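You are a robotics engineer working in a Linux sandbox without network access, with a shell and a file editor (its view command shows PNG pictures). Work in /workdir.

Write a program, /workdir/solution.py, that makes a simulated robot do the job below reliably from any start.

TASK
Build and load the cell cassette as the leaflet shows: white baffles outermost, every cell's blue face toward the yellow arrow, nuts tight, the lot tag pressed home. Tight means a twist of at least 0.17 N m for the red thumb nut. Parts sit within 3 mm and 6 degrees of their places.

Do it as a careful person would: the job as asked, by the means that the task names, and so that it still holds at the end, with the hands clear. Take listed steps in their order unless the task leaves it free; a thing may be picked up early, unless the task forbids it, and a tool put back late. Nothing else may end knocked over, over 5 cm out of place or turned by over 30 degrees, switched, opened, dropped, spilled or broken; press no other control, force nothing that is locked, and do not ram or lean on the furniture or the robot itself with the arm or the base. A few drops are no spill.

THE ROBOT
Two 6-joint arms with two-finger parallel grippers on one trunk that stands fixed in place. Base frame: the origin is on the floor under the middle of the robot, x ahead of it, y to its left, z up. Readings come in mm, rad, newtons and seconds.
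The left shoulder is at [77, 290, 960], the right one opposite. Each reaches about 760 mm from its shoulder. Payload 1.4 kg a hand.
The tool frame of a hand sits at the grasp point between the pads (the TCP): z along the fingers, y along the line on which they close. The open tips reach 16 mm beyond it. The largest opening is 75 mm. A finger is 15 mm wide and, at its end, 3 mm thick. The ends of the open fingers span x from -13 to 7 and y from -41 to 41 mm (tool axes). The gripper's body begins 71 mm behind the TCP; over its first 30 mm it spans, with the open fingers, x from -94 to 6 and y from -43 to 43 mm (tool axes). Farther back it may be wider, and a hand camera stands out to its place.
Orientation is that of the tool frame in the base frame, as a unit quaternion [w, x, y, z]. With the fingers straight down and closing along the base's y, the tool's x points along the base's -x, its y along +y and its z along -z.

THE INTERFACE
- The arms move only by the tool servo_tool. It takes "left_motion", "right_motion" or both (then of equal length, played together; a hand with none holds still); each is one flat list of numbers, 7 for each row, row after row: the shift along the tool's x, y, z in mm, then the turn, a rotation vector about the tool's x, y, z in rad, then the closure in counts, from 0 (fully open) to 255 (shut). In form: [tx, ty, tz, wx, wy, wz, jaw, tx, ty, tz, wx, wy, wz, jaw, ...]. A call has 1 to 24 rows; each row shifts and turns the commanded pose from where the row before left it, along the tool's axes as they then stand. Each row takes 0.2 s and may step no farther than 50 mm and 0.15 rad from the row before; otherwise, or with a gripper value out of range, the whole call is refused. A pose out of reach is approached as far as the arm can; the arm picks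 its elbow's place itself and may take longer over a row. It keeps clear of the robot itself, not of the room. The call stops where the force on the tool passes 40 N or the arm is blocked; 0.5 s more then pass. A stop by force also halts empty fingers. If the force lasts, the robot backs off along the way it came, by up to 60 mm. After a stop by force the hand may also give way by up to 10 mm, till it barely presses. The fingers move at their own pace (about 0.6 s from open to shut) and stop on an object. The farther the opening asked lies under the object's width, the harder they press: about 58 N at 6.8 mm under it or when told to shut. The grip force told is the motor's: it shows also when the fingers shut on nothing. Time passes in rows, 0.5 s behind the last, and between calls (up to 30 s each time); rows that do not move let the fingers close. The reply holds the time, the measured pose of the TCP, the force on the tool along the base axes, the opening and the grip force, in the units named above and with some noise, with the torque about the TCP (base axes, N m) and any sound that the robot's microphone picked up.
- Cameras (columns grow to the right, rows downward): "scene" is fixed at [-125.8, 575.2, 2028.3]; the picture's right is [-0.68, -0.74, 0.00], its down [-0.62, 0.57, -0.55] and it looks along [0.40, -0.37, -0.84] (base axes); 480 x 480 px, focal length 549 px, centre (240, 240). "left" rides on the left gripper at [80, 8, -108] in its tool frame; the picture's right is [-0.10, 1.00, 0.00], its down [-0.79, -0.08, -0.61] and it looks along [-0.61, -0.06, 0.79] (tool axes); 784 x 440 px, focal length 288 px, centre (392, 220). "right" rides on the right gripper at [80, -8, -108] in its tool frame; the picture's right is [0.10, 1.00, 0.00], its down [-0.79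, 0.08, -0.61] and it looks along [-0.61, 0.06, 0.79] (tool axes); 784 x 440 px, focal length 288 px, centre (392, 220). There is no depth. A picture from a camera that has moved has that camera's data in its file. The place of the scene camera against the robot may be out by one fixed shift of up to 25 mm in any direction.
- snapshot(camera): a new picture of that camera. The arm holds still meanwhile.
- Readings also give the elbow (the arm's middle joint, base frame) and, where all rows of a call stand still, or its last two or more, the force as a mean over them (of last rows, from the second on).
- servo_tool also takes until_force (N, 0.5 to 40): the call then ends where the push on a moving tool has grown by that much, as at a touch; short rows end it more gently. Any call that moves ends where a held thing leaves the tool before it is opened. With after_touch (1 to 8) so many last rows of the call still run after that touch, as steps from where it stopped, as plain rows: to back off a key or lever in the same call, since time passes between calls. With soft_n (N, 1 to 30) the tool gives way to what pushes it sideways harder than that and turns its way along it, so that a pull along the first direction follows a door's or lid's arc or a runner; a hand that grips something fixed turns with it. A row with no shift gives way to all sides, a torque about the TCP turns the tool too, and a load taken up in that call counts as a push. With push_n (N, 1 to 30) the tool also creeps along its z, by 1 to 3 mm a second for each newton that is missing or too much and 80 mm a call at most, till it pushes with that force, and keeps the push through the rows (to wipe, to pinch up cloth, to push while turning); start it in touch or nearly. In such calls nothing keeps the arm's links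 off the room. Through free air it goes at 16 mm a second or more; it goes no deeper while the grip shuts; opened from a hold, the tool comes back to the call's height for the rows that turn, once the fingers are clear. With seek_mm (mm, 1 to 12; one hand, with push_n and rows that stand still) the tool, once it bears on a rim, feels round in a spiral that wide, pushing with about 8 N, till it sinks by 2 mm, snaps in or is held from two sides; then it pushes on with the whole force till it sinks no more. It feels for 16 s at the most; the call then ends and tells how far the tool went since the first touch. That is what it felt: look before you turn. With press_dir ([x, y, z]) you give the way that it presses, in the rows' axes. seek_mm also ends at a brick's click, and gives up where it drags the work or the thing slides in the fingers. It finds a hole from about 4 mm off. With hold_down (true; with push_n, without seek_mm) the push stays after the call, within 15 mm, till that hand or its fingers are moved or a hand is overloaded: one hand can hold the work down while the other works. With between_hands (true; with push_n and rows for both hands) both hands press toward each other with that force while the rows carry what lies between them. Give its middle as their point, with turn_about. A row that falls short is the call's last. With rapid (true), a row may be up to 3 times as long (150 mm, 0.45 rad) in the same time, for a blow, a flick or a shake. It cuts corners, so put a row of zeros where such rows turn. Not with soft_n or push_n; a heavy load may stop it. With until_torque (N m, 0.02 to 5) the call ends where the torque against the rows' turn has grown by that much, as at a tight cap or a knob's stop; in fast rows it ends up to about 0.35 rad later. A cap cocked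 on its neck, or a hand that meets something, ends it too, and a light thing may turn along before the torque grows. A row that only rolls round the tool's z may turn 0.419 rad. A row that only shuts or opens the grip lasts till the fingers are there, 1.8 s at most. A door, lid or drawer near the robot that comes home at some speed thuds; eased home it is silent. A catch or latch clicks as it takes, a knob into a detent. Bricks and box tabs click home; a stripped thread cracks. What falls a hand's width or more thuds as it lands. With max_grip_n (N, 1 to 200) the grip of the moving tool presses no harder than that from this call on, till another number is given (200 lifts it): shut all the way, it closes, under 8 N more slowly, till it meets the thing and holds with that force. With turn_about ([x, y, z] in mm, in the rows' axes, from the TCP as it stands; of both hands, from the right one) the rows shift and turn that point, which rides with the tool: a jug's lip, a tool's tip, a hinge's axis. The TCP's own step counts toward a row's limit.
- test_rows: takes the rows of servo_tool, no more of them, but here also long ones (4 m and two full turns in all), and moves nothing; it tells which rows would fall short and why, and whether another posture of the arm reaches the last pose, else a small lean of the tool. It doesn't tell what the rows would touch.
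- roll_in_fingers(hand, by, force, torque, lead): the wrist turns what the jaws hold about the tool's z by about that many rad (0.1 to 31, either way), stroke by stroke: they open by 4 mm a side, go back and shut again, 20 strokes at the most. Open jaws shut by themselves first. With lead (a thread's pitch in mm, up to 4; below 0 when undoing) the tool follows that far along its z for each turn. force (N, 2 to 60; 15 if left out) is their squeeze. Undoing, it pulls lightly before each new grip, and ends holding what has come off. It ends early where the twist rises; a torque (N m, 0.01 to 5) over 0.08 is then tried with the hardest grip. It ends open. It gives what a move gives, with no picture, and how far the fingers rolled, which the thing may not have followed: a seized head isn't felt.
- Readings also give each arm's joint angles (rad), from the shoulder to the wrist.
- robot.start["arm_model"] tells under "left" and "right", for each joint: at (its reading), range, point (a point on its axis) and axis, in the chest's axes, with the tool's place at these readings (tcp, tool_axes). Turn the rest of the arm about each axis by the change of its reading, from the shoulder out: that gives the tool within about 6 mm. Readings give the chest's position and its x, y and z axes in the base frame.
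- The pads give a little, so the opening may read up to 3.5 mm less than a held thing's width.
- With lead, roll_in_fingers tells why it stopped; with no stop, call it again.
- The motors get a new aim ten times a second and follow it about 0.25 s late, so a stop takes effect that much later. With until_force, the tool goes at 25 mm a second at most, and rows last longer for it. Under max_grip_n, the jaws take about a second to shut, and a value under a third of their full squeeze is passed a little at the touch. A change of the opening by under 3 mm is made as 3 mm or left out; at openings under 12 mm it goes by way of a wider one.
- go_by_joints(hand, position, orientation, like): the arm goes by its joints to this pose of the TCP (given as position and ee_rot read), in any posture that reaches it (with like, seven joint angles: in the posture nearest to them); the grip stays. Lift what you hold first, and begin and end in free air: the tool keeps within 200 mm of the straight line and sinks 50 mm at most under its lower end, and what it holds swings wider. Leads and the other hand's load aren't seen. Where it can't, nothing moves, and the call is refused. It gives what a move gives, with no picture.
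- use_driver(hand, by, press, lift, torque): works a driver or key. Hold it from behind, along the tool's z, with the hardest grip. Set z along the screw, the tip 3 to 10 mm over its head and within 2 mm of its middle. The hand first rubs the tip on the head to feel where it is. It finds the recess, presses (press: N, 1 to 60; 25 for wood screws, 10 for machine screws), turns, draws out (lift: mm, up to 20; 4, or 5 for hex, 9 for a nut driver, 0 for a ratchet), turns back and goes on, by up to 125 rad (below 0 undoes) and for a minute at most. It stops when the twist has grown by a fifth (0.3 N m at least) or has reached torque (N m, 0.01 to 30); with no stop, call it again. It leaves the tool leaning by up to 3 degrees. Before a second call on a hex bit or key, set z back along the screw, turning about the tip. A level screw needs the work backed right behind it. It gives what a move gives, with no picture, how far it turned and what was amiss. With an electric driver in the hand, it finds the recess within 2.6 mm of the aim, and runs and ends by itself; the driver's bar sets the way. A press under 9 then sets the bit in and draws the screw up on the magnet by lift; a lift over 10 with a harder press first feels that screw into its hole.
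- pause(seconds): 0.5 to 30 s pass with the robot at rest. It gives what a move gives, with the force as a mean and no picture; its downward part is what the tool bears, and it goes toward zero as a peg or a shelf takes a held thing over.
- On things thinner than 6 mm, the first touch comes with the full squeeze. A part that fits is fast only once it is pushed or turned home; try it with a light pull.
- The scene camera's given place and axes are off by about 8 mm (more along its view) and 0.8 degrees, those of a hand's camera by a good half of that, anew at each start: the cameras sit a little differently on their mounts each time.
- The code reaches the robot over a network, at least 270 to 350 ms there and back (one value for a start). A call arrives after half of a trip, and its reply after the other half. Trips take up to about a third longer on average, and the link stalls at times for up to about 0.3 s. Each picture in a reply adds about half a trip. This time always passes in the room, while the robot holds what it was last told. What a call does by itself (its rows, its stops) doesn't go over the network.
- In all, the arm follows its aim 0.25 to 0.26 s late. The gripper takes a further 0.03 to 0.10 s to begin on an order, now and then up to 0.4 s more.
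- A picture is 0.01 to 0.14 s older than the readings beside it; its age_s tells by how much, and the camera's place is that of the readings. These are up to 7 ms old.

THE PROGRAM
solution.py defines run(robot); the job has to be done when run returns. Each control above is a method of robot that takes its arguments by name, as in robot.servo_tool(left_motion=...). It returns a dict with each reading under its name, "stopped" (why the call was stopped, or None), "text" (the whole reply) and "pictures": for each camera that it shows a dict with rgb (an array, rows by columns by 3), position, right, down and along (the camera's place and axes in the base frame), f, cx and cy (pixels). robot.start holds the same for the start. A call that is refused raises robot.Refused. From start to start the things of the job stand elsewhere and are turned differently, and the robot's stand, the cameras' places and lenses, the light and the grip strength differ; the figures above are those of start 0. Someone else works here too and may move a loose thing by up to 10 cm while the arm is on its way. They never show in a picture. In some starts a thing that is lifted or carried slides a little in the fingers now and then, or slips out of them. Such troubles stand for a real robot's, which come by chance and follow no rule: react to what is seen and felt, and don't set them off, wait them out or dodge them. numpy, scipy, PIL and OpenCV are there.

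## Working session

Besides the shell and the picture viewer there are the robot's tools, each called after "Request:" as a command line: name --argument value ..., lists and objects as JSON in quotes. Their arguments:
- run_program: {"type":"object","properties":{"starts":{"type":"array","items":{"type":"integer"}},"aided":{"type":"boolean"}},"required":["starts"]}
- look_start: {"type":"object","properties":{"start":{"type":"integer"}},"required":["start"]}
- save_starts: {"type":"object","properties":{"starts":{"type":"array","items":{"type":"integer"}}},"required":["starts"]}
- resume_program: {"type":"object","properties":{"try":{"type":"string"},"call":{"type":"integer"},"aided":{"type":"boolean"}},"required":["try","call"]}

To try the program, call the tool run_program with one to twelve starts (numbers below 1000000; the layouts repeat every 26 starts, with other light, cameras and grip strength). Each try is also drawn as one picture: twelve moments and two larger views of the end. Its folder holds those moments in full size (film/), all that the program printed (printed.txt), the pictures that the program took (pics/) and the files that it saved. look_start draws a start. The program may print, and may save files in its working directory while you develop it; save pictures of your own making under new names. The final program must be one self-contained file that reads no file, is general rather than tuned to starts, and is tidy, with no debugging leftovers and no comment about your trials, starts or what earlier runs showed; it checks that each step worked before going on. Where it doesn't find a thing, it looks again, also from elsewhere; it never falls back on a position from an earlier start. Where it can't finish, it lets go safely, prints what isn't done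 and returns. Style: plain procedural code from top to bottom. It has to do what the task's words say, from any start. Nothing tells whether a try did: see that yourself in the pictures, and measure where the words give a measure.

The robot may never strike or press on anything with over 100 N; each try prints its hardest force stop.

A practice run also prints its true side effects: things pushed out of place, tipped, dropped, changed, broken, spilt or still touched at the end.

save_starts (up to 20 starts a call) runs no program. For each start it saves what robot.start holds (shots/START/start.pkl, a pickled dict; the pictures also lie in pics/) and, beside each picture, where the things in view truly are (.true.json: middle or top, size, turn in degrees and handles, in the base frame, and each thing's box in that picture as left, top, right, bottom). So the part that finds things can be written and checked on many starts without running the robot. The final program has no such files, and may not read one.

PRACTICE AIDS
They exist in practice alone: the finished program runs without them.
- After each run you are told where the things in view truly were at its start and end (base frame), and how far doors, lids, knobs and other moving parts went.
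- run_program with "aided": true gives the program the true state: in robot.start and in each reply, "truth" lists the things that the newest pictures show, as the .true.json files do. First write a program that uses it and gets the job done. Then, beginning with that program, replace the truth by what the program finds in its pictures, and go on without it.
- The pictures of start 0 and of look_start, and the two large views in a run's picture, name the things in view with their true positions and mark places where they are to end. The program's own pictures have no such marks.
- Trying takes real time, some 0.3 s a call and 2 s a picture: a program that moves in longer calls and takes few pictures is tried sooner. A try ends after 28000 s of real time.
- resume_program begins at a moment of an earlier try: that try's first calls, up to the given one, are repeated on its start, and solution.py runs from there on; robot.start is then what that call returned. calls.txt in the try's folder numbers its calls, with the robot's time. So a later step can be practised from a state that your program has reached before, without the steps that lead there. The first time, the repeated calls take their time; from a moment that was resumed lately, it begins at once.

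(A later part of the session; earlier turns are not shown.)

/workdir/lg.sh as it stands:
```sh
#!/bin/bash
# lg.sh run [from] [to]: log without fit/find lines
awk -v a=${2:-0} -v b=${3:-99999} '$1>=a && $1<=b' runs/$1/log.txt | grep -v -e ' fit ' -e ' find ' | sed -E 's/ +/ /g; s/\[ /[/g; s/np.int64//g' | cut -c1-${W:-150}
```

Request:
run_program --starts '[152,153,166,167,169,170,171,172,173,174,175,177]'

```text
start 152: the program ran to its end; ended at 2505 s after 1106 calls; force stops 0; side effects: none; picture: runs/039_start152/film.png
truly, at the start (base frame, mm): cassette base middle [495.0, 53.0, 790.0], turned -90.0 degrees; end plate middle [635.0, 405.0, 781.0], turned -94.0 degrees; side comb middle [521.0, 256.0, 747.0], turned -1.0 degrees; end plate middle [631.0, 351.0, 781.0], turned -94.0 degrees; side comb middle [520.0, 295.0, 747.0], turned -2.0 degrees; baffle plate middle [595.0, -180.0, 780.0], turned -82.0 degrees; half-cut solar cell middle [442.0, -201.0, 780.0], turned -82.0 degrees; half-cut solar cell middle [464.0, -198.0, 780.0], turned -82.0 degrees; half-cut solar cell middle [486.0, -195.0, 780.0], turned -82.0 degrees; half-cut solar cell middle [507.0, -192.0, 780.0], turned -82.0 degrees; half-cut solar cell middle [529.0, -189.0, 780.0], turned -82.0 degrees; half-cut solar cell middle [551.0, -186.0, 780.0], turned -82.0 degrees; half-cut solar cell middle [573.0, -183.0, 780.0], turned -82.0 degrees; baffle plate middle [616.0, -177.0, 780.0], turned -82.0 degrees; locking bar middle [345.0, 90.0, 745.0], turned -97.0 degrees; red thumb nut middle [344.0, -112.0, 747.0], turned 74.0 degrees
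truly, at the end (base frame, mm): cassette base middle [493.0, 53.0, 790.0], turned -90.0 degrees; end plate middle [492.0, -75.0, 783.0], turned -90.0 degrees; side comb middle [560.0, 40.0, 801.0], turned 90.0 degrees; end plate middle [493.0, 154.0, 783.0], turned -90.0 degrees; side comb middle [426.0, 41.0, 801.0], turned -90.0 degrees; baffle plate middle [494.0, -48.0, 782.0], turned 180.0 degrees; half-cut solar cell middle [492.0, 18.0, 782.0], turned 180.0 degrees; half-cut solar cell middle [494.0, 62.0, 782.0], turned 180.0 degrees; half-cut solar cell middle [494.0, 40.0, 782.0], turned 180.0 degrees; half-cut solar cell middle [494.0, -26.0, 782.0], turned 180.0 degrees; half-cut solar cell middle [494.0, 84.0, 782.0], turned 180.0 degrees; half-cut solar cell middle [495.0, 106.0, 782.0], turned 179.0 degrees; half-cut solar cell middle [494.0, -4.0, 782.0], turned 180.0 degrees; baffle plate middle [493.0, 128.0, 782.0], turned 180.0 degrees; locking bar middle [493.0, 41.0, 821.0], turned -91.0 degrees; red thumb nut middle [494.0, 154.0, 833.0], turned -124.0 degrees
Trying again: stopped in row 5 (right hand): the held thing left the tool; the commanded pose is now the measured one
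Trying again: bar is not where it was
The cassette is built and loaded.

start 153: the program ran to its end; ended at 2408 s after 1076 calls; force stops 0; side effects: none; picture: runs/039_start153/film.png
truly, at the start (base frame, mm): cassette base middle [511.0, 62.0, 790.0], turned -84.0 degrees; end plate middle [525.0, 433.0, 781.0], turned -103.0 degrees; side comb middle [510.0, 249.0, 747.0], turned 0.0 degrees; end plate middle [513.0, 381.0, 781.0], turned -103.0 degrees; side comb middle [586.0, 290.0, 747.0], turned 179.0 degrees; baffle plate middle [579.0, -263.0, 780.0], turned -120.0 degrees; half-cut solar cell middle [446.0, -186.0, 780.0], turned -120.0 degrees; half-cut solar cell middle [465.0, -197.0, 780.0], turned -120.0 degrees; half-cut solar cell middle [484.0, -208.0, 780.0], turned -120.0 degrees; half-cut solar cell middle [503.0, -219.0, 780.0], turned -120.0 degrees; half-cut solar cell middle [522.0, -230.0, 780.0], turned -120.0 degrees; half-cut solar cell middle [541.0, -241.0, 780.0], turned -120.0 degrees; half-cut solar cell middle [560.0, -252.0, 780.0], turned -120.0 degrees; baffle plate middle [599.0, -273.0, 780.0], turned -120.0 degrees; locking bar middle [351.0, 45.0, 745.0], turned -92.0 degrees; red thumb nut middle [327.0, -147.0, 747.0], turned 53.0 degrees
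truly, at the end (base frame, mm): cassette base middle [511.0, 62.0, 790.0], turned -84.0 degrees; end plate middle [500.0, 163.0, 783.0], turned -84.0 degrees; side comb middle [447.0, 42.0, 801.0], turned -84.0 degrees; end plate middle [526.0, -65.0, 783.0], turned -84.0 degrees; side comb middle [579.0, 57.0, 801.0], turned 96.0 degrees; baffle plate middle [521.0, -38.0, 782.0], turned -174.0 degrees; half-cut solar cell middle [517.0, 28.0, 782.0], turned -174.0 degrees; half-cut solar cell middle [519.0, 6.0, 782.0], turned -174.0 degrees; half-cut solar cell middle [510.0, 94.0, 782.0], turned -174.0 degrees; half-cut solar cell middle [506.0, 115.0, 782.0], turned -174.0 degrees; half-cut solar cell middle [513.0, 50.0, 782.0], turned -173.0 degrees; half-cut solar cell middle [512.0, 72.0, 782.0], turned -174.0 degrees; half-cut solar cell middle [520.0, -16.0, 782.0], turned -173.0 degrees; baffle plate middle [505.0, 137.0, 782.0], turned -174.0 degrees; locking bar middle [512.0, 48.0, 821.0], turned -84.0 degrees; red thumb nut middle [500.0, 162.0, 833.0], turned 52.0 degrees
Trying again: stopped in row 20 (left hand): the held thing left the tool; the commanded pose is now the measured one
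Trying again: stopped in row 4 (left hand): the held thing left the tool; the commanded pose is now the measured one
Trying again: out of reach
The cassette is built and loaded.

start 166: the program ran to its end; ended at 2473 s after 1099 calls; force stops 0; side effects: none; picture: runs/039_start166/film.png
truly, at the start (base frame, mm): cassette base middle [556.0, 55.0, 790.0], turned 83.0 degrees; end plate middle [569.0, 436.0, 781.0], turned -112.0 degrees; side comb middle [498.0, 256.0, 747.0], turned 3.0 degrees; end plate middle [548.0, 386.0, 781.0], turned -112.0 degrees; side comb middle [504.0, 301.0, 747.0], turned 0.0 degrees; baffle plate middle [608.0, -194.0, 780.0], turned -76.0 degrees; half-cut solar cell middle [459.0, -231.0, 780.0], turned -76.0 degrees; half-cut solar cell middle [480.0, -226.0, 780.0], turned -76.0 degrees; half-cut solar cell middle [502.0, -221.0, 780.0], turned -76.0 degrees; half-cut solar cell middle [523.0, -215.0, 780.0], turned -76.0 degrees; half-cut solar cell middle [544.0, -210.0, 780.0], turned -76.0 degrees; half-cut solar cell middle [566.0, -205.0, 780.0], turned -76.0 degrees; half-cut solar cell middle [587.0, -199.0, 780.0], turned -76.0 degrees; baffle plate middle [630.0, -189.0, 780.0], turned -76.0 degrees; locking bar middle [363.0, -44.0, 745.0], turned -82.0 degrees; red thumb nut middle [380.0, -292.0, 747.0], turned -140.0 degrees
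truly, at the end (base frame, mm): cassette base middle [411.0, 12.0, 790.0], turned 90.0 degrees; end plate middle [410.0, -89.0, 783.0], turned -90.0 degrees; side comb middle [344.0, 26.0, 801.0], turned -91.0 degrees; end plate middle [412.0, 140.0, 783.0], turned -90.0 degrees; side comb middle [478.0, 25.0, 801.0], turned 89.0 degrees; baffle plate middle [411.0, 114.0, 782.0], turned -1.0 degrees; half-cut solar cell middle [410.0, -41.0, 782.0], turned -1.0 degrees; half-cut solar cell middle [410.0, 4.0, 782.0], turned -1.0 degrees; half-cut solar cell middle [409.0, 26.0, 782.0], turned -1.0 degrees; half-cut solar cell middle [412.0, 70.0, 782.0], turned -1.0 degrees; half-cut solar cell middle [411.0, 92.0, 782.0], turned -1.0 degrees; half-cut solar cell middle [409.0, -19.0, 782.0], turned 0.0 degrees; half-cut solar cell middle [411.0, 48.0, 782.0], turned 0.0 degrees; baffle plate middle [408.0, -63.0, 782.0], turned -1.0 degrees; locking bar middle [411.0, 25.0, 821.0], turned -90.0 degrees; red thumb nut middle [410.0, -89.0, 833.0], turned 40.0 degrees
The cassette is built and loaded.

start 167: the program ran to its end; ended at 2496 s after 1113 calls; force stops 0; side effects: none; picture: runs/039_start167/film.png
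truly, at the start (base frame, mm): cassette base middle [530.0, -63.0, 790.0], turned -76.0 degrees; end plate middle [575.0, 318.0, 781.0], turned -76.0 degrees; side comb middle [490.0, 127.0, 747.0], turned -1.0 degrees; end plate middle [589.0, 266.0, 781.0], turned -76.0 degrees; side comb middle [464.0, 199.0, 747.0], turned 3.0 degrees; baffle plate middle [576.0, -372.0, 780.0], turned -100.0 degrees; half-cut solar cell middle [424.0, -344.0, 780.0], turned -100.0 degrees; half-cut solar cell middle [446.0, -348.0, 780.0], turned -100.0 degrees; half-cut solar cell middle [467.0, -352.0, 780.0], turned -100.0 degrees; half-cut solar cell middle [489.0, -356.0, 780.0], turned -100.0 degrees; half-cut solar cell middle [511.0, -360.0, 780.0], turned -100.0 degrees; half-cut solar cell middle [532.0, -364.0, 780.0], turned -100.0 degrees; half-cut solar cell middle [554.0, -368.0, 780.0], turned -100.0 degrees; baffle plate middle [597.0, -375.0, 780.0], turned -100.0 degrees; locking bar middle [340.0, -43.0, 745.0], turned -97.0 degrees; red thumb nut middle [752.0, -265.0, 747.0], turned -24.0 degrees
truly, at the end (base frame, mm): cassette base middle [413.0, 3.0, 790.0], turned -87.0 degrees; end plate middle [422.0, -124.0, 783.0], turned -86.0 degrees; side comb middle [348.0, -14.0, 801.0], turned -86.0 degrees; end plate middle [407.0, 104.0, 783.0], turned -86.0 degrees; side comb middle [481.0, -5.0, 801.0], turned 94.0 degrees; baffle plate middle [420.0, -98.0, 782.0], turned -177.0 degrees; half-cut solar cell middle [416.0, -53.0, 782.0], turned -176.0 degrees; half-cut solar cell middle [417.0, -76.0, 782.0], turned -177.0 degrees; half-cut solar cell middle [414.0, -31.0, 782.0], turned -176.0 degrees; half-cut solar cell middle [409.0, 56.0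, 782.0], turned -176.0 degrees; half-cut solar cell middle [412.0, -10.0, 782.0], turned -176.0 degrees; half-cut solar cell middle [413.0, 13.0, 782.0], turned -176.0 degrees; half-cut solar cell middle [410.0, 34.0, 782.0], turned -176.0 degrees; baffle plate middle [409.0, 79.0, 782.0], turned -177.0 degrees; locking bar middle [414.0, -10.0, 821.0], turned 94.0 degrees; red thumb nut middle [407.0, 104.0, 833.0], turned -116.0 degrees
The cassette is built and loaded.

start 169: the program ran to its end; ended at 3136 s after 1640 calls; force stops 0; side effects: none; picture: runs/039_start169/film.png
truly, at the start (base frame, mm): cassette base middle [450.0, 123.0, 790.0], turned -89.0 degrees; end plate middle [486.0, 481.0, 781.0], turned -78.0 degrees; side comb middle [629.0, 164.0, 747.0], turned -93.0 degrees; end plate middle [497.0, 429.0, 781.0], turned -78.0 degrees; side comb middle [390.0, 349.0, 747.0], turned -8.0 degrees; baffle plate middle [584.0, -200.0, 780.0], turned -89.0 degrees; half-cut solar cell middle [430.0, -202.0, 780.0], turned -89.0 degrees; half-cut solar cell middle [452.0, -202.0, 780.0], turned -89.0 degrees; half-cut solar cell middle [474.0, -202.0, 780.0], turned -89.0 degrees; half-cut solar cell middle [496.0, -201.0, 780.0], turned -89.0 degrees; half-cut solar cell middle [518.0, -201.0, 780.0], turned -89.0 degrees; half-cut solar cell middle [540.0, -201.0, 780.0], turned -89.0 degrees; half-cut solar cell middle [562.0, -200.0, 780.0], turned -89.0 degrees; baffle plate middle [606.0, -200.0, 780.0], turned -89.0 degrees; locking bar middle [572.0, 136.0, 745.0], turned 89.0 degrees; red thumb nut middle [294.0, 101.0, 747.0], turned -150.0 degrees
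truly, at the end (base frame, mm): cassette base middle [396.0, 50.0, 790.0], turned -81.0 degrees; end plate middle [416.0, -76.0, 783.0], turned -81.0 degrees; side comb middle [333.0, 28.0, 801.0], turned -81.0 degrees; end plate middle [381.0, 151.0, 783.0], turned -81.0 degrees; side comb middle [465.0, 48.0, 801.0], turned 99.0 degrees; baffle plate middle [413.0, -49.0, 782.0], turned -171.0 degrees; half-cut solar cell middle [399.0, 38.0, 782.0], turned -171.0 degrees; half-cut solar cell middle [392.0, 81.0, 782.0], turned -171.0 degrees; half-cut solar cell middle [406.0, -5.0, 782.0], turned -171.0 degrees; half-cut solar cell middle [409.0, -28.0, 782.0], turned -171.0 degrees; half-cut solar cell middle [389.0, 103.0, 782.0], turned -171.0 degrees; half-cut solar cell middle [403.0, 17.0, 782.0], turned -171.0 degrees; half-cut solar cell middle [395.0, 60.0, 782.0], turned -171.0 degrees; baffle plate middle [387.0, 125.0, 782.0], turned -171.0 degrees; locking bar middle [397.0, 37.0, 821.0], turned 99.0 degrees; red thumb nut middle [380.0, 150.0, 833.0], turned 33.0 degrees
Trying again: stopped in row 9 (left hand): the held thing left the tool; the commanded pose is now the measured one
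The cassette is built and loaded.

start 170: the program ran to its end; ended at 3327 s after 1511 calls; force stops 0; side effects: none; picture: runs/039_start170/film.png
truly, at the start (base frame, mm): cassette base middle [596.0, -44.0, 790.0], turned 2.0 degrees; end plate middle [565.0, 260.0, 781.0], turned -90.0 degrees; side comb middle [489.0, 127.0, 747.0], turned 14.0 degrees; end plate middle [565.0, 206.0, 781.0], turned -90.0 degrees; side comb middle [571.0, 380.0, 747.0], turned 8.0 degrees; baffle plate middle [604.0, -348.0, 780.0], turned -73.0 degrees; half-cut solar cell middle [457.0, -393.0, 780.0], turned -73.0 degrees; half-cut solar cell middle [478.0, -387.0, 780.0], turned -73.0 degrees; half-cut solar cell middle [499.0, -380.0, 780.0], turned -73.0 degrees; half-cut solar cell middle [520.0, -374.0, 780.0], turned -73.0 degrees; half-cut solar cell middle [541.0, -367.0, 780.0], turned -73.0 degrees; half-cut solar cell middle [562.0, -361.0, 780.0], turned -73.0 degrees; half-cut solar cell middle [583.0, -354.0, 780.0], turned -73.0 degrees; baffle plate middle [625.0, -341.0, 780.0], turned -73.0 degrees; locking bar middle [408.0, -72.0, 745.0], turned -92.0 degrees; red thumb nut middle [465.0, -183.0, 747.0], turned 111.0 degrees
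truly, at the end (base frame, mm): cassette base middle [505.0, -95.0, 790.0], turned 92.0 degrees; end plate middle [502.0, 32.0, 783.0], turned -88.0 degrees; side comb middle [572.0, -80.0, 801.0], turned 92.0 degrees; end plate middle [508.0, -196.0, 783.0], turned -88.0 degrees; side comb middle [438.0, -84.0, 801.0], turned -88.0 degrees; baffle plate middle [508.0, -170.0, 782.0], turned 2.0 degrees; half-cut solar cell middle [505.0, -126.0, 782.0], turned 2.0 degrees; half-cut solar cell middle [502.0, -38.0, 782.0], turned 2.0 degrees; half-cut solar cell middle [506.0, -148.0, 782.0], turned 2.0 degrees; half-cut solar cell middle [504.0, -82.0, 782.0], turned 2.0 degrees; half-cut solar cell middle [501.0, -16.0, 782.0], turned 1.0 degrees; half-cut solar cell middle [504.0, -104.0, 782.0], turned 2.0 degrees; half-cut solar cell middle [503.0, -61.0, 782.0], turned 2.0 degrees; baffle plate middle [503.0, 6.0, 782.0], turned 2.0 degrees; locking bar middle [505.0, -82.0, 821.0], turned -88.0 degrees; red thumb nut middle [508.0, -196.0, 833.0], turned 72.0 degrees
Trying again: no way to fetch bar
Trying again: no place for bar
The cassette is built and loaded.

start 171: the program ran to its end; ended at 507 s after 189 calls; force stops 0; side effects: none; picture: runs/039_start171/film.png
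truly, at the start (base frame, mm): cassette base middle [549.0, 159.0, 790.0], turned -73.0 degrees; end plate middle [505.0, 476.0, 781.0], turned -83.0 degrees; side comb middle [497.0, 568.0, 747.0], turned 165.0 degrees; end plate middle [512.0, 422.0, 781.0], turned -83.0 degrees; side comb middle [526.0, 367.0, 747.0], turned -3.0 degrees; baffle plate middle [619.0, -159.0, 780.0], turned -93.0 degrees; half-cut solar cell middle [465.0, -152.0, 780.0], turned -93.0 degrees; half-cut solar cell middle [487.0, -153.0, 780.0], turned -93.0 degrees; half-cut solar cell middle [509.0, -154.0, 780.0], turned -93.0 degrees; half-cut solar cell middle [531.0, -155.0, 780.0], turned -93.0 degrees; half-cut solar cell middle [553.0, -156.0, 780.0], turned -93.0 degrees; half-cut solar cell middle [575.0, -157.0, 780.0], turned -93.0 degrees; half-cut solar cell middle [597.0, -158.0, 780.0], turned -93.0 degrees; baffle plate middle [641.0, -160.0, 780.0], turned -93.0 degrees; locking bar middle [368.0, 53.0, 745.0], turned -94.0 degrees; red thumb nut middle [494.0, -47.0, 747.0], turned -51.0 degrees
truly, at the end (base frame, mm): cassette base middle [427.0, 152.0, 790.0], turned -91.0 degrees; end plate middle [505.0, 476.0, 781.0], turned -83.0 degrees; side comb middle [497.0, 568.0, 747.0], turned 165.0 degrees; end plate middle [512.0, 422.0, 781.0], turned -83.0 degrees; side comb middle [526.0, 367.0, 747.0], turned -3.0 degrees; baffle plate middle [619.0, -159.0, 780.0], turned -93.0 degrees; half-cut solar cell middle [465.0, -152.0, 780.0], turned -93.0 degrees; half-cut solar cell middle [487.0, -153.0, 780.0], turned -93.0 degrees; half-cut solar cell middle [509.0, -154.0, 780.0], turned -93.0 degrees; half-cut solar cell middle [531.0, -155.0, 780.0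], turned -93.0 degrees; half-cut solar cell middle [553.0, -156.0, 780.0], turned -93.0 degrees; half-cut solar cell middle [575.0, -157.0, 780.0], turned -93.0 degrees; half-cut solar cell middle [597.0, -158.0, 780.0], turned -93.0 degrees; baffle plate middle [641.0, -160.0, 780.0], turned -93.0 degrees; locking bar middle [385.0, -169.0, 745.0], turned -86.0 degrees; red thumb nut middle [494.0, -47.0, 747.0], turned -51.0 degrees
Giving up: no way to mount tag
Not done: tag, end plate 1, end plate 2, comb 1, comb 2, baffle 1, baffle 2, cell 1, cell 2, cell 3, cell 4, cell 5, cell 6, cell 7, bar, nut 1, nut 2

start 172: the program ran to its end; ended at 2461 s after 1090 calls; force stops 0; side effects: none; picture: runs/039_start172/film.png
truly, at the start (base frame, mm): cassette base middle [583.0, -40.0, 790.0], turned 84.0 degrees; end plate middle [668.0, 283.0, 781.0], turned -77.0 degrees; side comb middle [573.0, 152.0, 747.0], turned 2.0 degrees; end plate middle [680.0, 230.0, 781.0], turned -77.0 degrees; side comb middle [557.0, 403.0, 747.0], turned -9.0 degrees; baffle plate middle [585.0, -304.0, 780.0], turned -54.0 degrees; half-cut solar cell middle [461.0, -395.0, 780.0], turned -54.0 degrees; half-cut solar cell middle [479.0, -382.0, 780.0], turned -54.0 degrees; half-cut solar cell middle [497.0, -369.0, 780.0], turned -54.0 degrees; half-cut solar cell middle [514.0, -356.0, 780.0], turned -54.0 degrees; half-cut solar cell middle [532.0, -343.0, 780.0], turned -54.0 degrees; half-cut solar cell middle [550.0, -330.0, 780.0], turned -54.0 degrees; half-cut solar cell middle [568.0, -317.0, 780.0], turned -54.0 degrees; baffle plate middle [603.0, -291.0, 780.0], turned -54.0 degrees; locking bar middle [439.0, -28.0, 745.0], turned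 84.0 degrees; red thumb nut middle [391.0, -191.0, 747.0], turned 20.0 degrees
truly, at the end (base frame, mm): cassette base middle [484.0, 1.0, 790.0], turned 87.0 degrees; end plate middle [491.0, 128.0, 783.0], turned -93.0 degrees; side comb middle [418.0, 17.0, 801.0], turned -93.0 degrees; end plate middle [479.0, -101.0, 783.0], turned -93.0 degrees; side comb middle [552.0, 10.0, 801.0], turned 87.0 degrees; baffle plate middle [479.0, -74.0, 782.0], turned -3.0 degrees; half-cut solar cell middle [480.0, -53.0, 782.0], turned -3.0 degrees; half-cut solar cell middle [483.0, 14.0, 782.0], turned -4.0 degrees; half-cut solar cell middle [486.0, 36.0, 782.0], turned -4.0 degrees; half-cut solar cell middle [487.0, 80.0, 782.0], turned -4.0 degrees; half-cut solar cell middle [481.0, -31.0, 782.0], turned -3.0 degrees; half-cut solar cell middle [483.0, -8.0, 782.0], turned -3.0 degrees; half-cut solar cell middle [488.0, 57.0, 782.0], turned -4.0 degrees; baffle plate middle [488.0, 101.0, 782.0], turned -3.0 degrees; locking bar middle [484.0, 14.0, 821.0], turned 87.0 degrees; red thumb nut middle [491.0, 127.0, 833.0], turned 120.0 degrees
The cassette is built and loaded.

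start 173: the program ran to its end; ended at 2775 s after 1129 calls; force stops 0; side effects: none; picture: runs/039_start173/film.png
truly, at the start (base frame, mm): cassette base middle [483.0, 75.0, 790.0], turned 92.0 degrees; end plate middle [483.0, 449.0, 781.0], turned -71.0 degrees; side comb middle [390.0, 259.0, 747.0], turned -1.0 degrees; end plate middle [500.0, 398.0, 781.0], turned -71.0 degrees; side comb middle [453.0, 329.0, 747.0], turned 180.0 degrees; baffle plate middle [536.0, -170.0, 780.0], turned -90.0 degrees; half-cut solar cell middle [382.0, -170.0, 780.0], turned -90.0 degrees; half-cut solar cell middle [404.0, -170.0, 780.0], turned -90.0 degrees; half-cut solar cell middle [426.0, -170.0, 780.0], turned -90.0 degrees; half-cut solar cell middle [448.0, -170.0, 780.0], turned -90.0 degrees; half-cut solar cell middle [470.0, -170.0, 780.0], turned -90.0 degrees; half-cut solar cell middle [492.0, -170.0, 780.0], turned -90.0 degrees; half-cut solar cell middle [514.0, -170.0, 780.0], turned -90.0 degrees; baffle plate middle [558.0, -170.0, 780.0], turned -90.0 degrees; locking bar middle [338.0, 47.0, 745.0], turned -92.0 degrees; red thumb nut middle [296.0, -135.0, 747.0], turned 35.0 degrees
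truly, at the end (base frame, mm): cassette base middle [399.0, 79.0, 790.0], turned 110.0 degrees; end plate middle [355.0, 198.0, 783.0], turned -70.0 degrees; side comb middle [332.0, 68.0, 801.0], turned -70.0 degrees; end plate middle [434.0, -16.0, 783.0], turned -70.0 degrees; side comb middle [457.0, 114.0, 801.0], turned 110.0 degrees; baffle plate middle [426.0, 9.0, 782.0], turned -160.0 degrees; half-cut solar cell middle [395.0, 91.0, 782.0], turned 20.0 degrees; half-cut solar cell middle [372.0, 154.0, 782.0], turned 20.0 degrees; half-cut solar cell middle [379.0, 133.0, 782.0], turned 20.0 degrees; half-cut solar cell middle [387.0, 111.0, 782.0], turned 20.0 degrees; half-cut solar cell middle [402.0, 70.0, 782.0], turned 20.0 degrees; half-cut solar cell middle [415.0, 28.0, 782.0], turned 20.0 degrees; half-cut solar cell middle [408.0, 49.0, 782.0], turned 20.0 degrees; baffle plate middle [363.0, 174.0, 782.0], turned -160.0 degrees; locking bar middle [394.0, 91.0, 821.0], turned 110.0 degrees; red thumb nut middle [355.0, 199.0, 833.0], turned -177.0 degrees
Trying again: stopped in row 6 (left hand): the held thing left the tool; the commanded pose is now the measured one
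Trying again: stopped in row 6 (left hand): the held thing left the tool; the commanded pose is now the measured one
The cassette is built and loaded.

start 174: the program ran to its end; ended at 2504 s after 1116 calls; force stops 0; side effects: none; picture: runs/039_start174/film.png
truly, at the start (base frame, mm): cassette base middle [503.0, -82.0, 790.0], turned 82.0 degrees; end plate middle [527.0, 332.0, 781.0], turned -59.0 degrees; side comb middle [454.0, 134.0, 747.0], turned 4.0 degrees; end plate middle [555.0, 286.0, 781.0], turned -59.0 degrees; side comb middle [583.0, 196.0, 747.0], turned -8.0 degrees; baffle plate middle [455.0, -338.0, 780.0], turned -68.0 degrees; half-cut solar cell middle [313.0, -396.0, 780.0], turned -68.0 degrees; half-cut solar cell middle [333.0, -388.0, 780.0], turned -68.0 degrees; half-cut solar cell middle [354.0, -379.0, 780.0], turned -68.0 degrees; half-cut solar cell middle [374.0, -371.0, 780.0], turned -68.0 degrees; half-cut solar cell middle [394.0, -363.0, 780.0], turned -68.0 degrees; half-cut solar cell middle [415.0, -354.0, 780.0], turned -68.0 degrees; half-cut solar cell middle [435.0, -346.0, 780.0], turned -68.0 degrees; baffle plate middle [476.0, -330.0, 780.0], turned -68.0 degrees; locking bar middle [307.0, -51.0, 745.0], turned -87.0 degrees; red thumb nut middle [362.0, -220.0, 747.0], turned 53.0 degrees
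truly, at the end (base frame, mm): cassette base middle [438.0, -41.0, 790.0], turned 69.0 degrees; end plate middle [483.0, 78.0, 783.0], turned -111.0 degrees; side comb middle [381.0, -5.0, 801.0], turned -111.0 degrees; end plate middle [402.0, -136.0, 783.0], turned -111.0 degrees; side comb middle [505.0, -52.0, 801.0], turned 69.0 degrees; baffle plate middle [475.0, 53.0, 782.0], turned 159.0 degrees; half-cut solar cell middle [418.0, -90.0, 782.0], turned -21.0 degrees; half-cut solar cell middle [442.0, -28.0, 782.0], turned -21.0 degrees; half-cut solar cell middle [458.0, 13.0, 782.0], turned -21.0 degrees; half-cut solar cell middle [427.0, -70.0, 782.0], turned -21.0 degrees; half-cut solar cell middle [435.0, -49.0, 782.0], turned -21.0 degrees; half-cut solar cell middle [465.0, 33.0, 782.0], turned -21.0 degrees; half-cut solar cell middle [450.0, -8.0, 782.0], turned -21.0 degrees; baffle plate middle [411.0, -111.0, 782.0], turned -21.0 degrees; locking bar middle [443.0, -29.0, 821.0], turned -111.0 degrees; red thumb nut middle [402.0, -136.0, 833.0], turned 116.0 degrees
Trying again: stopped in row 4 (right hand): the held thing left the tool; the commanded pose is now the measured one
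Trying again: stopped in row 7 (right hand): the held thing left the tool; the commanded pose is now the measured one
The cassette is built and loaded.

start 175: the program ran to its end; ended at 2548 s after 1190 calls; force stops 0; side effects: none; picture: runs/039_start175/film.png
truly, at the start (base frame, mm): cassette base middle [539.0, -56.0, 790.0], turned -88.0 degrees; end plate middle [512.0, 348.0, 781.0], turned -69.0 degrees; side comb middle [519.0, 221.0, 747.0], turned -2.0 degrees; end plate middle [531.0, 297.0, 781.0], turned -69.0 degrees; side comb middle [564.0, 162.0, 747.0], turned 180.0 degrees; baffle plate middle [576.0, -307.0, 780.0], turned -82.0 degrees; half-cut solar cell middle [423.0, -328.0, 780.0], turned -82.0 degrees; half-cut solar cell middle [445.0, -325.0, 780.0], turned -82.0 degrees; half-cut solar cell middle [467.0, -322.0, 780.0], turned -82.0 degrees; half-cut solar cell middle [489.0, -319.0, 780.0], turned -82.0 degrees; half-cut solar cell middle [510.0, -316.0, 780.0], turned -82.0 degrees; half-cut solar cell middle [532.0, -313.0, 780.0], turned -82.0 degrees; half-cut solar cell middle [554.0, -310.0, 780.0], turned -82.0 degrees; baffle plate middle [597.0, -304.0, 780.0], turned -82.0 degrees; locking bar middle [380.0, 46.0, 745.0], turned -102.0 degrees; red thumb nut middle [396.0, -113.0, 747.0], turned -9.0 degrees
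truly, at the end (base frame, mm): cassette base middle [451.0, -48.0, 790.0], turned 95.0 degrees; end plate middle [441.0, 79.0, 783.0], turned 95.0 degrees; side comb middle [384.0, -42.0, 801.0], turned -85.0 degrees; end plate middle [460.0, -149.0, 783.0], turned 95.0 degrees; side comb middle [517.0, -29.0, 801.0], turned 95.0 degrees; baffle plate middle [444.0, 52.0, 782.0], turned 5.0 degrees; half-cut solar cell middle [446.0, 31.0, 782.0], turned 5.0 degrees; half-cut solar cell middle [456.0, -79.0, 782.0], turned 6.0 degrees; half-cut solar cell middle [454.0, -57.0, 782.0], turned 6.0 degrees; half-cut solar cell middle [450.0, -13.0, 782.0], turned 5.0 degrees; half-cut solar cell middle [448.0, 9.0, 782.0], turned 5.0 degrees; half-cut solar cell middle [452.0, -35.0, 782.0], turned 5.0 degrees; half-cut solar cell middle [458.0, -101.0, 782.0], turned 5.0 degrees; baffle plate middle [460.0, -123.0, 782.0], turned 5.0 degrees; locking bar middle [450.0, -35.0, 821.0], turned 94.0 degrees; red thumb nut middle [441.0, 78.0, 833.0], turned -14.0 degrees
Trying again: bar is not where it was
The cassette is built and loaded.

start 177: the program ran to its end; ended at 2474 s after 1103 calls; force stops 0; side effects: none; picture: runs/039_start177/film.png
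truly, at the start (base frame, mm): cassette base middle [483.0, 55.0, 790.0], turned -86.0 degrees; end plate middle [556.0, 421.0, 781.0], turned -73.0 degrees; side comb middle [555.0, 237.0, 747.0], turned -2.0 degrees; end plate middle [571.0, 369.0, 781.0], turned -73.0 degrees; side comb middle [469.0, 288.0, 747.0], turned -3.0 degrees; baffle plate middle [594.0, -235.0, 780.0], turned -75.0 degrees; half-cut solar cell middle [445.0, -275.0, 780.0], turned -75.0 degrees; half-cut solar cell middle [466.0, -269.0, 780.0], turned -75.0 degrees; half-cut solar cell middle [488.0, -264.0, 780.0], turned -75.0 degrees; half-cut solar cell middle [509.0, -258.0, 780.0], turned -75.0 degrees; half-cut solar cell middle [530.0, -252.0, 780.0], turned -75.0 degrees; half-cut solar cell middle [551.0, -246.0, 780.0], turned -75.0 degrees; half-cut solar cell middle [573.0, -241.0, 780.0], turned -75.0 degrees; baffle plate middle [615.0, -229.0, 780.0], turned -75.0 degrees; locking bar middle [357.0, 70.0, 745.0], turned -90.0 degrees; red thumb nut middle [683.0, -110.0, 747.0], turned -45.0 degrees
truly, at the end (base frame, mm): cassette base middle [482.0, 55.0, 790.0], turned -86.0 degrees; end plate middle [475.0, 156.0, 783.0], turned -86.0 degrees; side comb middle [550.0, 47.0, 801.0], turned 94.0 degrees; end plate middle [491.0, -72.0, 783.0], turned -86.0 degrees; side comb middle [416.0, 37.0, 801.0], turned -86.0 degrees; baffle plate middle [489.0, -46.0, 782.0], turned -176.0 degrees; half-cut solar cell middle [488.0, -23.0, 782.0], turned -176.0 degrees; half-cut solar cell middle [480.0, 108.0, 782.0], turned -176.0 degrees; half-cut solar cell middle [481.0, 86.0, 782.0], turned -176.0 degrees; half-cut solar cell middle [482.0, 64.0, 782.0], turned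 -175.0 degrees; half-cut solar cell middle [486.0, -2.0, 782.0], turned -176.0 degrees; half-cut solar cell middle [483.0, 42.0, 782.0], turned -176.0 degrees; half-cut solar cell middle [484.0, 20.0, 782.0], turned -176.0 degrees; baffle plate middle [477.0, 130.0, 782.0], turned -176.0 degrees; locking bar middle [483.0, 41.0, 821.0], turned -86.0 degrees; red thumb nut middle [475.0, 155.0, 833.0], turned 102.0 degrees
The cassette is built and loaded.
```

```bash
cd /workdir && ls && ls runs | tail -15 && W=160 ./lg.sh 039_start171 | tail -60
```

```text
build.py
crop.py
dev
ds.sh
exp
final.py
fitgeo.py
geo.py
kin.py
kin0.py
lg.sh
mdl.py
mont.py
mv
pics
ps.sh
runs
shots
sol_032_dev.txt
solution.py
src
src_032
src_034
src_035
src_037
src_039
start0
top.py
v
z.py
038_start149
038_start150
038_start151
039_start152
039_start153
039_start166
039_start167
039_start169
039_start170
039_start171
039_start172
039_start173
039_start174
039_start175
039_start177
118 288.7 drag base [1.24 -1.08 0.16] [-3.87 1.27 -224.54] [0.23 0.39 0.31]
119 290.2 drag base [0.32 -0.39 0.09] [-3.65 1.07 -213.61] [0.18 0.3 0.14]
120 291.6 drag base [0.72 -0.21 0.28] [-3.59 1. -207.06] [0.42 0.31 -0.11]
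125 298.3 DRAGGED base [-0.28 1.36 0.03 -0.01 -0.01 -0.18] [1.09 -0.89 0.02 -0.28 0.03 -0.12]
125 298.3 CHECKPOINT tag wall 521 cpu 76
125 298.3 TRANSFER tag left [-141.3 -55.3 16. ] [0.39 -0.6 -0.7 ]
128 311.1 tooth comb 1 [(0), (15), (16)]
128 311.1 tooth comb 2 [(0), (4), (4)]
130 317.0 arrive left [0.41 0.08 -0.96 1.66 1.68 -2.65]
131 317.0 tooth comb 1 [(0), (15), (10)]
132 320.0 at grasp tag [-0.42 -0.27 0.17 -0.22 -0.35 -0.01] [-0.8, 0.2, 0.6]
133 321.5 shut 15.3
135 323.6 SOUGHT comb 1 False
135 323.6 in hand [0.46 -0.03 -0.11 0.01 0.32 -0.02]
135 323.6 route left 20 0.0 842.48
139 342.3 tooth comb 1 [(0), (15), (4)]
142 351.3 tooth comb 1 [(1), (26), (18)]
142 351.3 side view tag 430.11 None
144 355.8 tooth comb 1 [(1), (24), (25)]
144 355.8 tooth comb 2 [(1), (19), (16)]
144 355.8 side view tag 421.39 None
144 355.8 NO SIDE VIEW
145 360.0 arrive left [1. 1.32 -0.54 -6.07 1.4 0.43]
146 362.5 arrive left [0.04 0.16 -0. -0.06 2.09 -4.89]
147 362.5 tooth comb 1 [(0), (15), (9)]
147 362.5 hover tag [0.34 1.09 12.28]
148 366.3 arrive left [0.29 -0.07 -0.11 -2.78 2.7 -2.54]
149 366.3 tooth comb 1 [(0), (15), (10)]
149 366.3 hover tag [0.1 0.59 12.29]
152 370.6 tooth comb 1 [(0), (15), (11)]
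152 370.6 dipped [0.39 -0.4 5.77] [0.0, -0.1, 0.4]
154 375.5 push 7 [-0.4, 0.7, 6.5] []
156 378.9 push 15 [1.2, 0.9, 16.0] []
159 382.5 tooth comb 1 [(0), (15), (14)]
159 382.5 NO SIDE VIEW
159 382.5 pushed (7, 15) [-3.04 1.46 1.94]
164 390.3 tooth comb 1 [(0), (15), (11)]
166 397.5 tooth comb 1 [(1), (24), (22)]
166 397.5 IN SEAT tag [25.4 13.98 -4.27] True
168 402.6 tooth comb 2 [(0), (14), (15)]
168 402.6 tooth comb 1 [(1), (16), (20)]
168 402.6 side view tag 424.39 False
170 406.9 tooth comb 1 [(1), (15), (25)]
170 406.9 tooth comb 2 [(0), (13), (15)]
170 406.9 side view tag 418.14 False
170 406.9 NO SIDE VIEW
170 406.9 IN SEAT tag [25.26 14.19 -4. ] True
170 406.9 stray 0
170 406.9 CHECKPOINT tag wall 654 cpu 95
170 406.9 course base -1.33 -1.33 [428.3 136.33] -91.45 [] ('base', 'left')
176 453.8 arrive left [-0.48 -0.67 0.16 5.26 -4.04 -1.28]
178 456.8 at grasp base [-0.18 0.1 -0.64 -0.47 0.32 0.22] [0.4, 0.4, 0.0]
179 458.3 shut 9.9
180 459.8 drag base [-1.89 -3.93 -0.76] [0. 0. 0.] [-1.03 -0.2 0.67]
181 461.4 drag base [-2.17 -5.44 -1.29] [-0.34 -0.71 -53.13] [-0.86 -0.48 0.77]
182 463.1 drag base [-0.12 -4.39 -0.68] [-0.73 -1.69 -143.69] [-0.81 -0.02 0.8 ]
183 464.8 drag base [1.28 -2.84 -0.25] [-0.75 -2.48 -191.56] [-0.56 0.18 0.41]
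188 471.1 DRAGGED base [-6.4 -1.15 0.05 -0.01 0.01 0.7 ] [0.2 -0.72 -1.02 0.02 -0.72 -0.11]
188 471.1 CHECKPOINT tag wall 851 cpu 162
188 471.1 CHECKPOINT tag wall 949 cpu 226
```

```bash
cd /workdir && cat src/80_job.py
```

```text
# ---------------------------------------------------------------- the job

def put_back(robot, hand, name):
    """Puts a held part back into the slot that it came from. Returns whether that is in reach."""
    holder, pose = home[name]

    def above(z):
        return shift(z=z) @ world(holder) @ pose @ inverse(local[name])

    if ease(hand, above(0), 44) <= 0:
        return False
    heights = [z for z in (72, 58, 44, 26) if ease(hand, above(z)) > 0]
    travel(robot, hand, above(heights[0]))
    for z in heights:
        check_hold(robot, hand, holder)
        arrive(robot, hand, above(z), 0.8, 3)
    lower(robot, hand, name, inverse(world("base")) @ world(holder) @ pose)
    release(robot, hand, holder, pose)
    return True


def put_away(robot, hand):
    """Frees a hand: what it holds goes back to its slot or down on the table, if need be by way of the other hand."""
    name = held[hand]
    if name in home and held_as_usual(name) and put_back(robot, hand, name):
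        return
    how, sides = as_held(name, HANDLING[kind(name)]), range(len(RESTS[kind(name)]))
    way = next(filter(None, (plan_stopover(name, how, (), False, side) for side in sides)), None)
    if way or held_as_usual(name) or not any(pass_on(robot, hand) for _ in range(5)):
        set_down(robot, hand, way[2] if way else nearest_clearing(hand))
    else:
        put_away(robot, OTHER[hand])


def empty_hands(robot):
    for hand in list(held):
        put_away(robot, hand)


def check_seat(robot, hand, name, seat):
    """Counts a part as mounted if it is seen in its seat."""
    if not in_seat(name, seat):
        look_from_side(robot, hand, name)
    if in_seat(name, seat):
        mounted[name] = seat
        if not HANDLING[kind(name)]["depth"]:
            put(name, "base", seat @ shift(*misses(name, seat).mean(0)[:2]), spread((0.4, 0.4, 0.15), 0.3))
    elif name == "tag" and has_toppled():
        lose(name)


def transfer(robot, name, hand, hold, seat):
    note("TRANSFER", name, hand, seat[:3, 3], (world(name) @ hold)[:3, 2])
    if hand not in held:
        pick(robot, hand, name, hold, HANDLING[kind(name)])
    if not insert(robot, hand, name, seat):
        put_away(robot, hand)
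    elif release(robot, hand, "base", shift(z=max(0, height(name, seat))) @ seat):
        check_seat(robot, hand, name, seat)


def fasten(robot, name):
    """Presses the tag home or tightens a nut. Returns whether the part is finished."""
    if name == "tag":
        return press_home(robot)
    return kind(name) != "nut" or tighten(robot, name, *best_stroke(world(name)))


def nearest_seat(name):
    return min(seats(name).reshape(-1, 4, 4), key=lambda seat: stride(world("base") @ seat, world(name)))


def miss_part(name):
    """Notes that a part has slipped out. If it was over a seat or its own slot, it will be sought there first."""
    places = [("base", shift(z=HANDLING[kind(name)]["depth"]) @ nearest_seat(name))] + [home.get(name)] * (name in home)
    for holder, pose in places:
        miss = offset(name, world(holder) @ pose)
        if norm(miss[:2]) < 6 and norm(miss[3:]) < 0.3:
            put(name, holder, pose, spread(1.0, 0.7))
            astray.add(name)
            return
    lose(name)


def adopt(robot, name):
    """A fallen part that turns up in a seat belongs to the base from then on."""
    seat = nearest_seat(name)
    if world(name)[2, 2] > 0.97 and abs(misses(name, seat) - (0, 0, HANDLING[kind(name)]["depth"])).max() < 4:
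        put(name, "base", inverse(world("base")) @ world(name), spread(1.0, 0.7))
        check_seat(robot, state["view"]["hand"], name, seat)


def search_poses(name):
    """Hands and tool poses from which to look for a thing: first round its last place, then all over the table."""
    yield from itertools.islice(viewpoints(name, 130), 4 if name in fallen else 2)
    for hand, lookout in itertools.product(sorted(HANDS, key=lambda h: -SIDE[h] * world(name)[1, 3]), LOOKOUTS):
        yield hand, near_lookout(hand, lookout, 1)


def seek(robot, name):
    """Looks for a thing that has gone. A part that stands nowhere is taken to have fallen."""
    if parent[name] is not None:
        if inspect(robot, name):
            astray.discard(name)
            if parent[name] == "base":
                check_seat(robot, state["view"]["hand"], name, nearest_seat(name))
            return
        lose(name)
    records, last = [], world(name)
    for hand, tool in search_poses(name):
        park(robot, OTHER[hand])
        travel(robot, hand, tool)
        if look(robot, hand)[name]:
            return
        if name in fallen:
            records.append(unexplained(state["view"]))
            if len(records) > 1 and locate(name, records[-6:]):
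                astray.discard(name)
                if inspect(robot, name, needed=2 if len(records) < 5 else 1):
                    note("FOUND", name, middle(name), world(name)[2, :3])
                    adopt(robot, name)
                    return
                put(name, None, last)
                astray.add(name)
                records.append(unexplained(state["view"]))
    if kind(name) in RESTS:
        fallen.add(name)


def fetch_early(robot, name):
    """Moves a small part that the finished cassette would cut off, or nearly, to where it can be taken later."""
    for _ in range(5):
        if name in astray:
            seek(robot, name)
        with sparing(0.03):
            if parent[name] is not None or name in astray or graspable(name, built=True):
                return
        if not (stop_over(robot, name, onward=False) or turn_over(robot, name) or bring_into_reach(robot, name)):
            return


def recover(robot):
    """After a mishap: gives up what has slipped out, opens hands that carry nothing, and lifts the low ones."""
    for hand in HANDS:
        if hand in held and is_empty(hand):
            miss_part(held.pop(hand))
        if world(hand)[2, 3] < TABLE + (190 if hand in held else 110):
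            if hand not in held and closure[hand] == counts(0):
                set_jaws(robot, hand, opening[hand] + 14)
            rise = max([z for z in range(10, 101, 10) if ease(hand, shift(z=z) @ world(hand)) > 0], default=10)
            slide(robot, hand, shift(z=rise) @ world(hand))


def mount_next(robot, todo):
    """Mounts one of these parts, or does one thing toward that. Returns whether there was a way."""
    if todo == ["tag"] and not examine(robot, "tag"):
        return True
    way = choose(todo)
    if way:
        transfer(robot, *way)
    return bool(way) or make_way(robot, todo)


def stretch_or_give_up(reason):
    """Allows the arms their whole reach. Raises RuntimeError if they have it already."""
    if state["reserve"] < 0.09:
        raise RuntimeError(reason)
    state["reserve"], state["tag reserve"] = 0.08, 0.0


def advance(robot, todo):
    """Does the next piece of work on the parts that a step of the leaflet still needs, a stray one first."""
    lost = astray & {"base", *todo, *map(root, todo), *fallen}
    seated = [name for name in todo if name in mounted]
    lying = [name for name in todo if parent[name] == "base" or name in fallen and parent[name] is None]
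    if set(held.values()) - set(todo):
        empty_hands(robot)
    elif lost:
        seek(robot, lost.pop())
    elif held:
        (hand, name), = held.items()
        way = held_as_usual(name) and choose([name])
        if way:
            transfer(robot, *way)
        elif not pass_on(robot, hand, held_as_usual(name)):
            put_away(robot, hand)
    elif seated:
        if (kind(seated[0]) == "nut" or seated == ["tag"] and not state["snapped"]) and not workable(seated):
            if not make_way(robot, seated):
                stretch_or_give_up("no way to fasten " + seated[0])
        elif fasten(robot, seated[0]):
            done.add(seated[0])
    elif not any(mount_next(robot, names) for names in (lying, [name for name in todo if name not in lying]) if names):
        stretch_or_give_up("no way to mount " + todo[0])


def attempt(robot, action, *arguments):
    """Does a piece of work. After a mishap, an arm that was nearly stretched is spared more of its reach."""
    try:
        action(robot, *arguments)
    except LookupError as trouble:
        print("Trying again:", trouble)
        note("TROUBLE", trouble)
        stretched = min(leeway(joints[hand]) for hand in HANDS) < 0
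        with contextlib.suppress(LookupError):
            recover(robot)
        state["reserve"] = min(state["reserve"] + 0.04 * stretched, 0.23)


def work(robot):
    wake(robot)
    survey(robot)
    checkpoint("survey")
    for step in STEPS:
        for name in 3 * SMALL * (step != ["tag"]):
            attempt(robot, fetch_early, name)
            attempt(robot, empty_hands)
        for _ in range(3 * (step == ["bar"])):
            attempt(robot, return_rack)
            attempt(robot, empty_hands)
        for _ in range(5 * len(step) + 25):
            todo = [name for name in step if name not in done]
            if todo:
                attempt(robot, advance, todo)
                checkpoint(todo[0])
        if not done.issuperset(step):
            raise RuntimeError("too many attempts")


def run(robot):
    try:
        work(robot)
    except (RuntimeError, LookupError) as trouble:
        print("Giving up:", trouble)
    for hand in HANDS:
        with contextlib.suppress(LookupError):
            if hand in held:
                put_away(robot, hand)
            park(robot, hand)
    missing = [name for step in STEPS for name in step if name not in done]
    print("Not done: " + ", ".join(missing) if missing else "The cassette is built and loaded.")
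```

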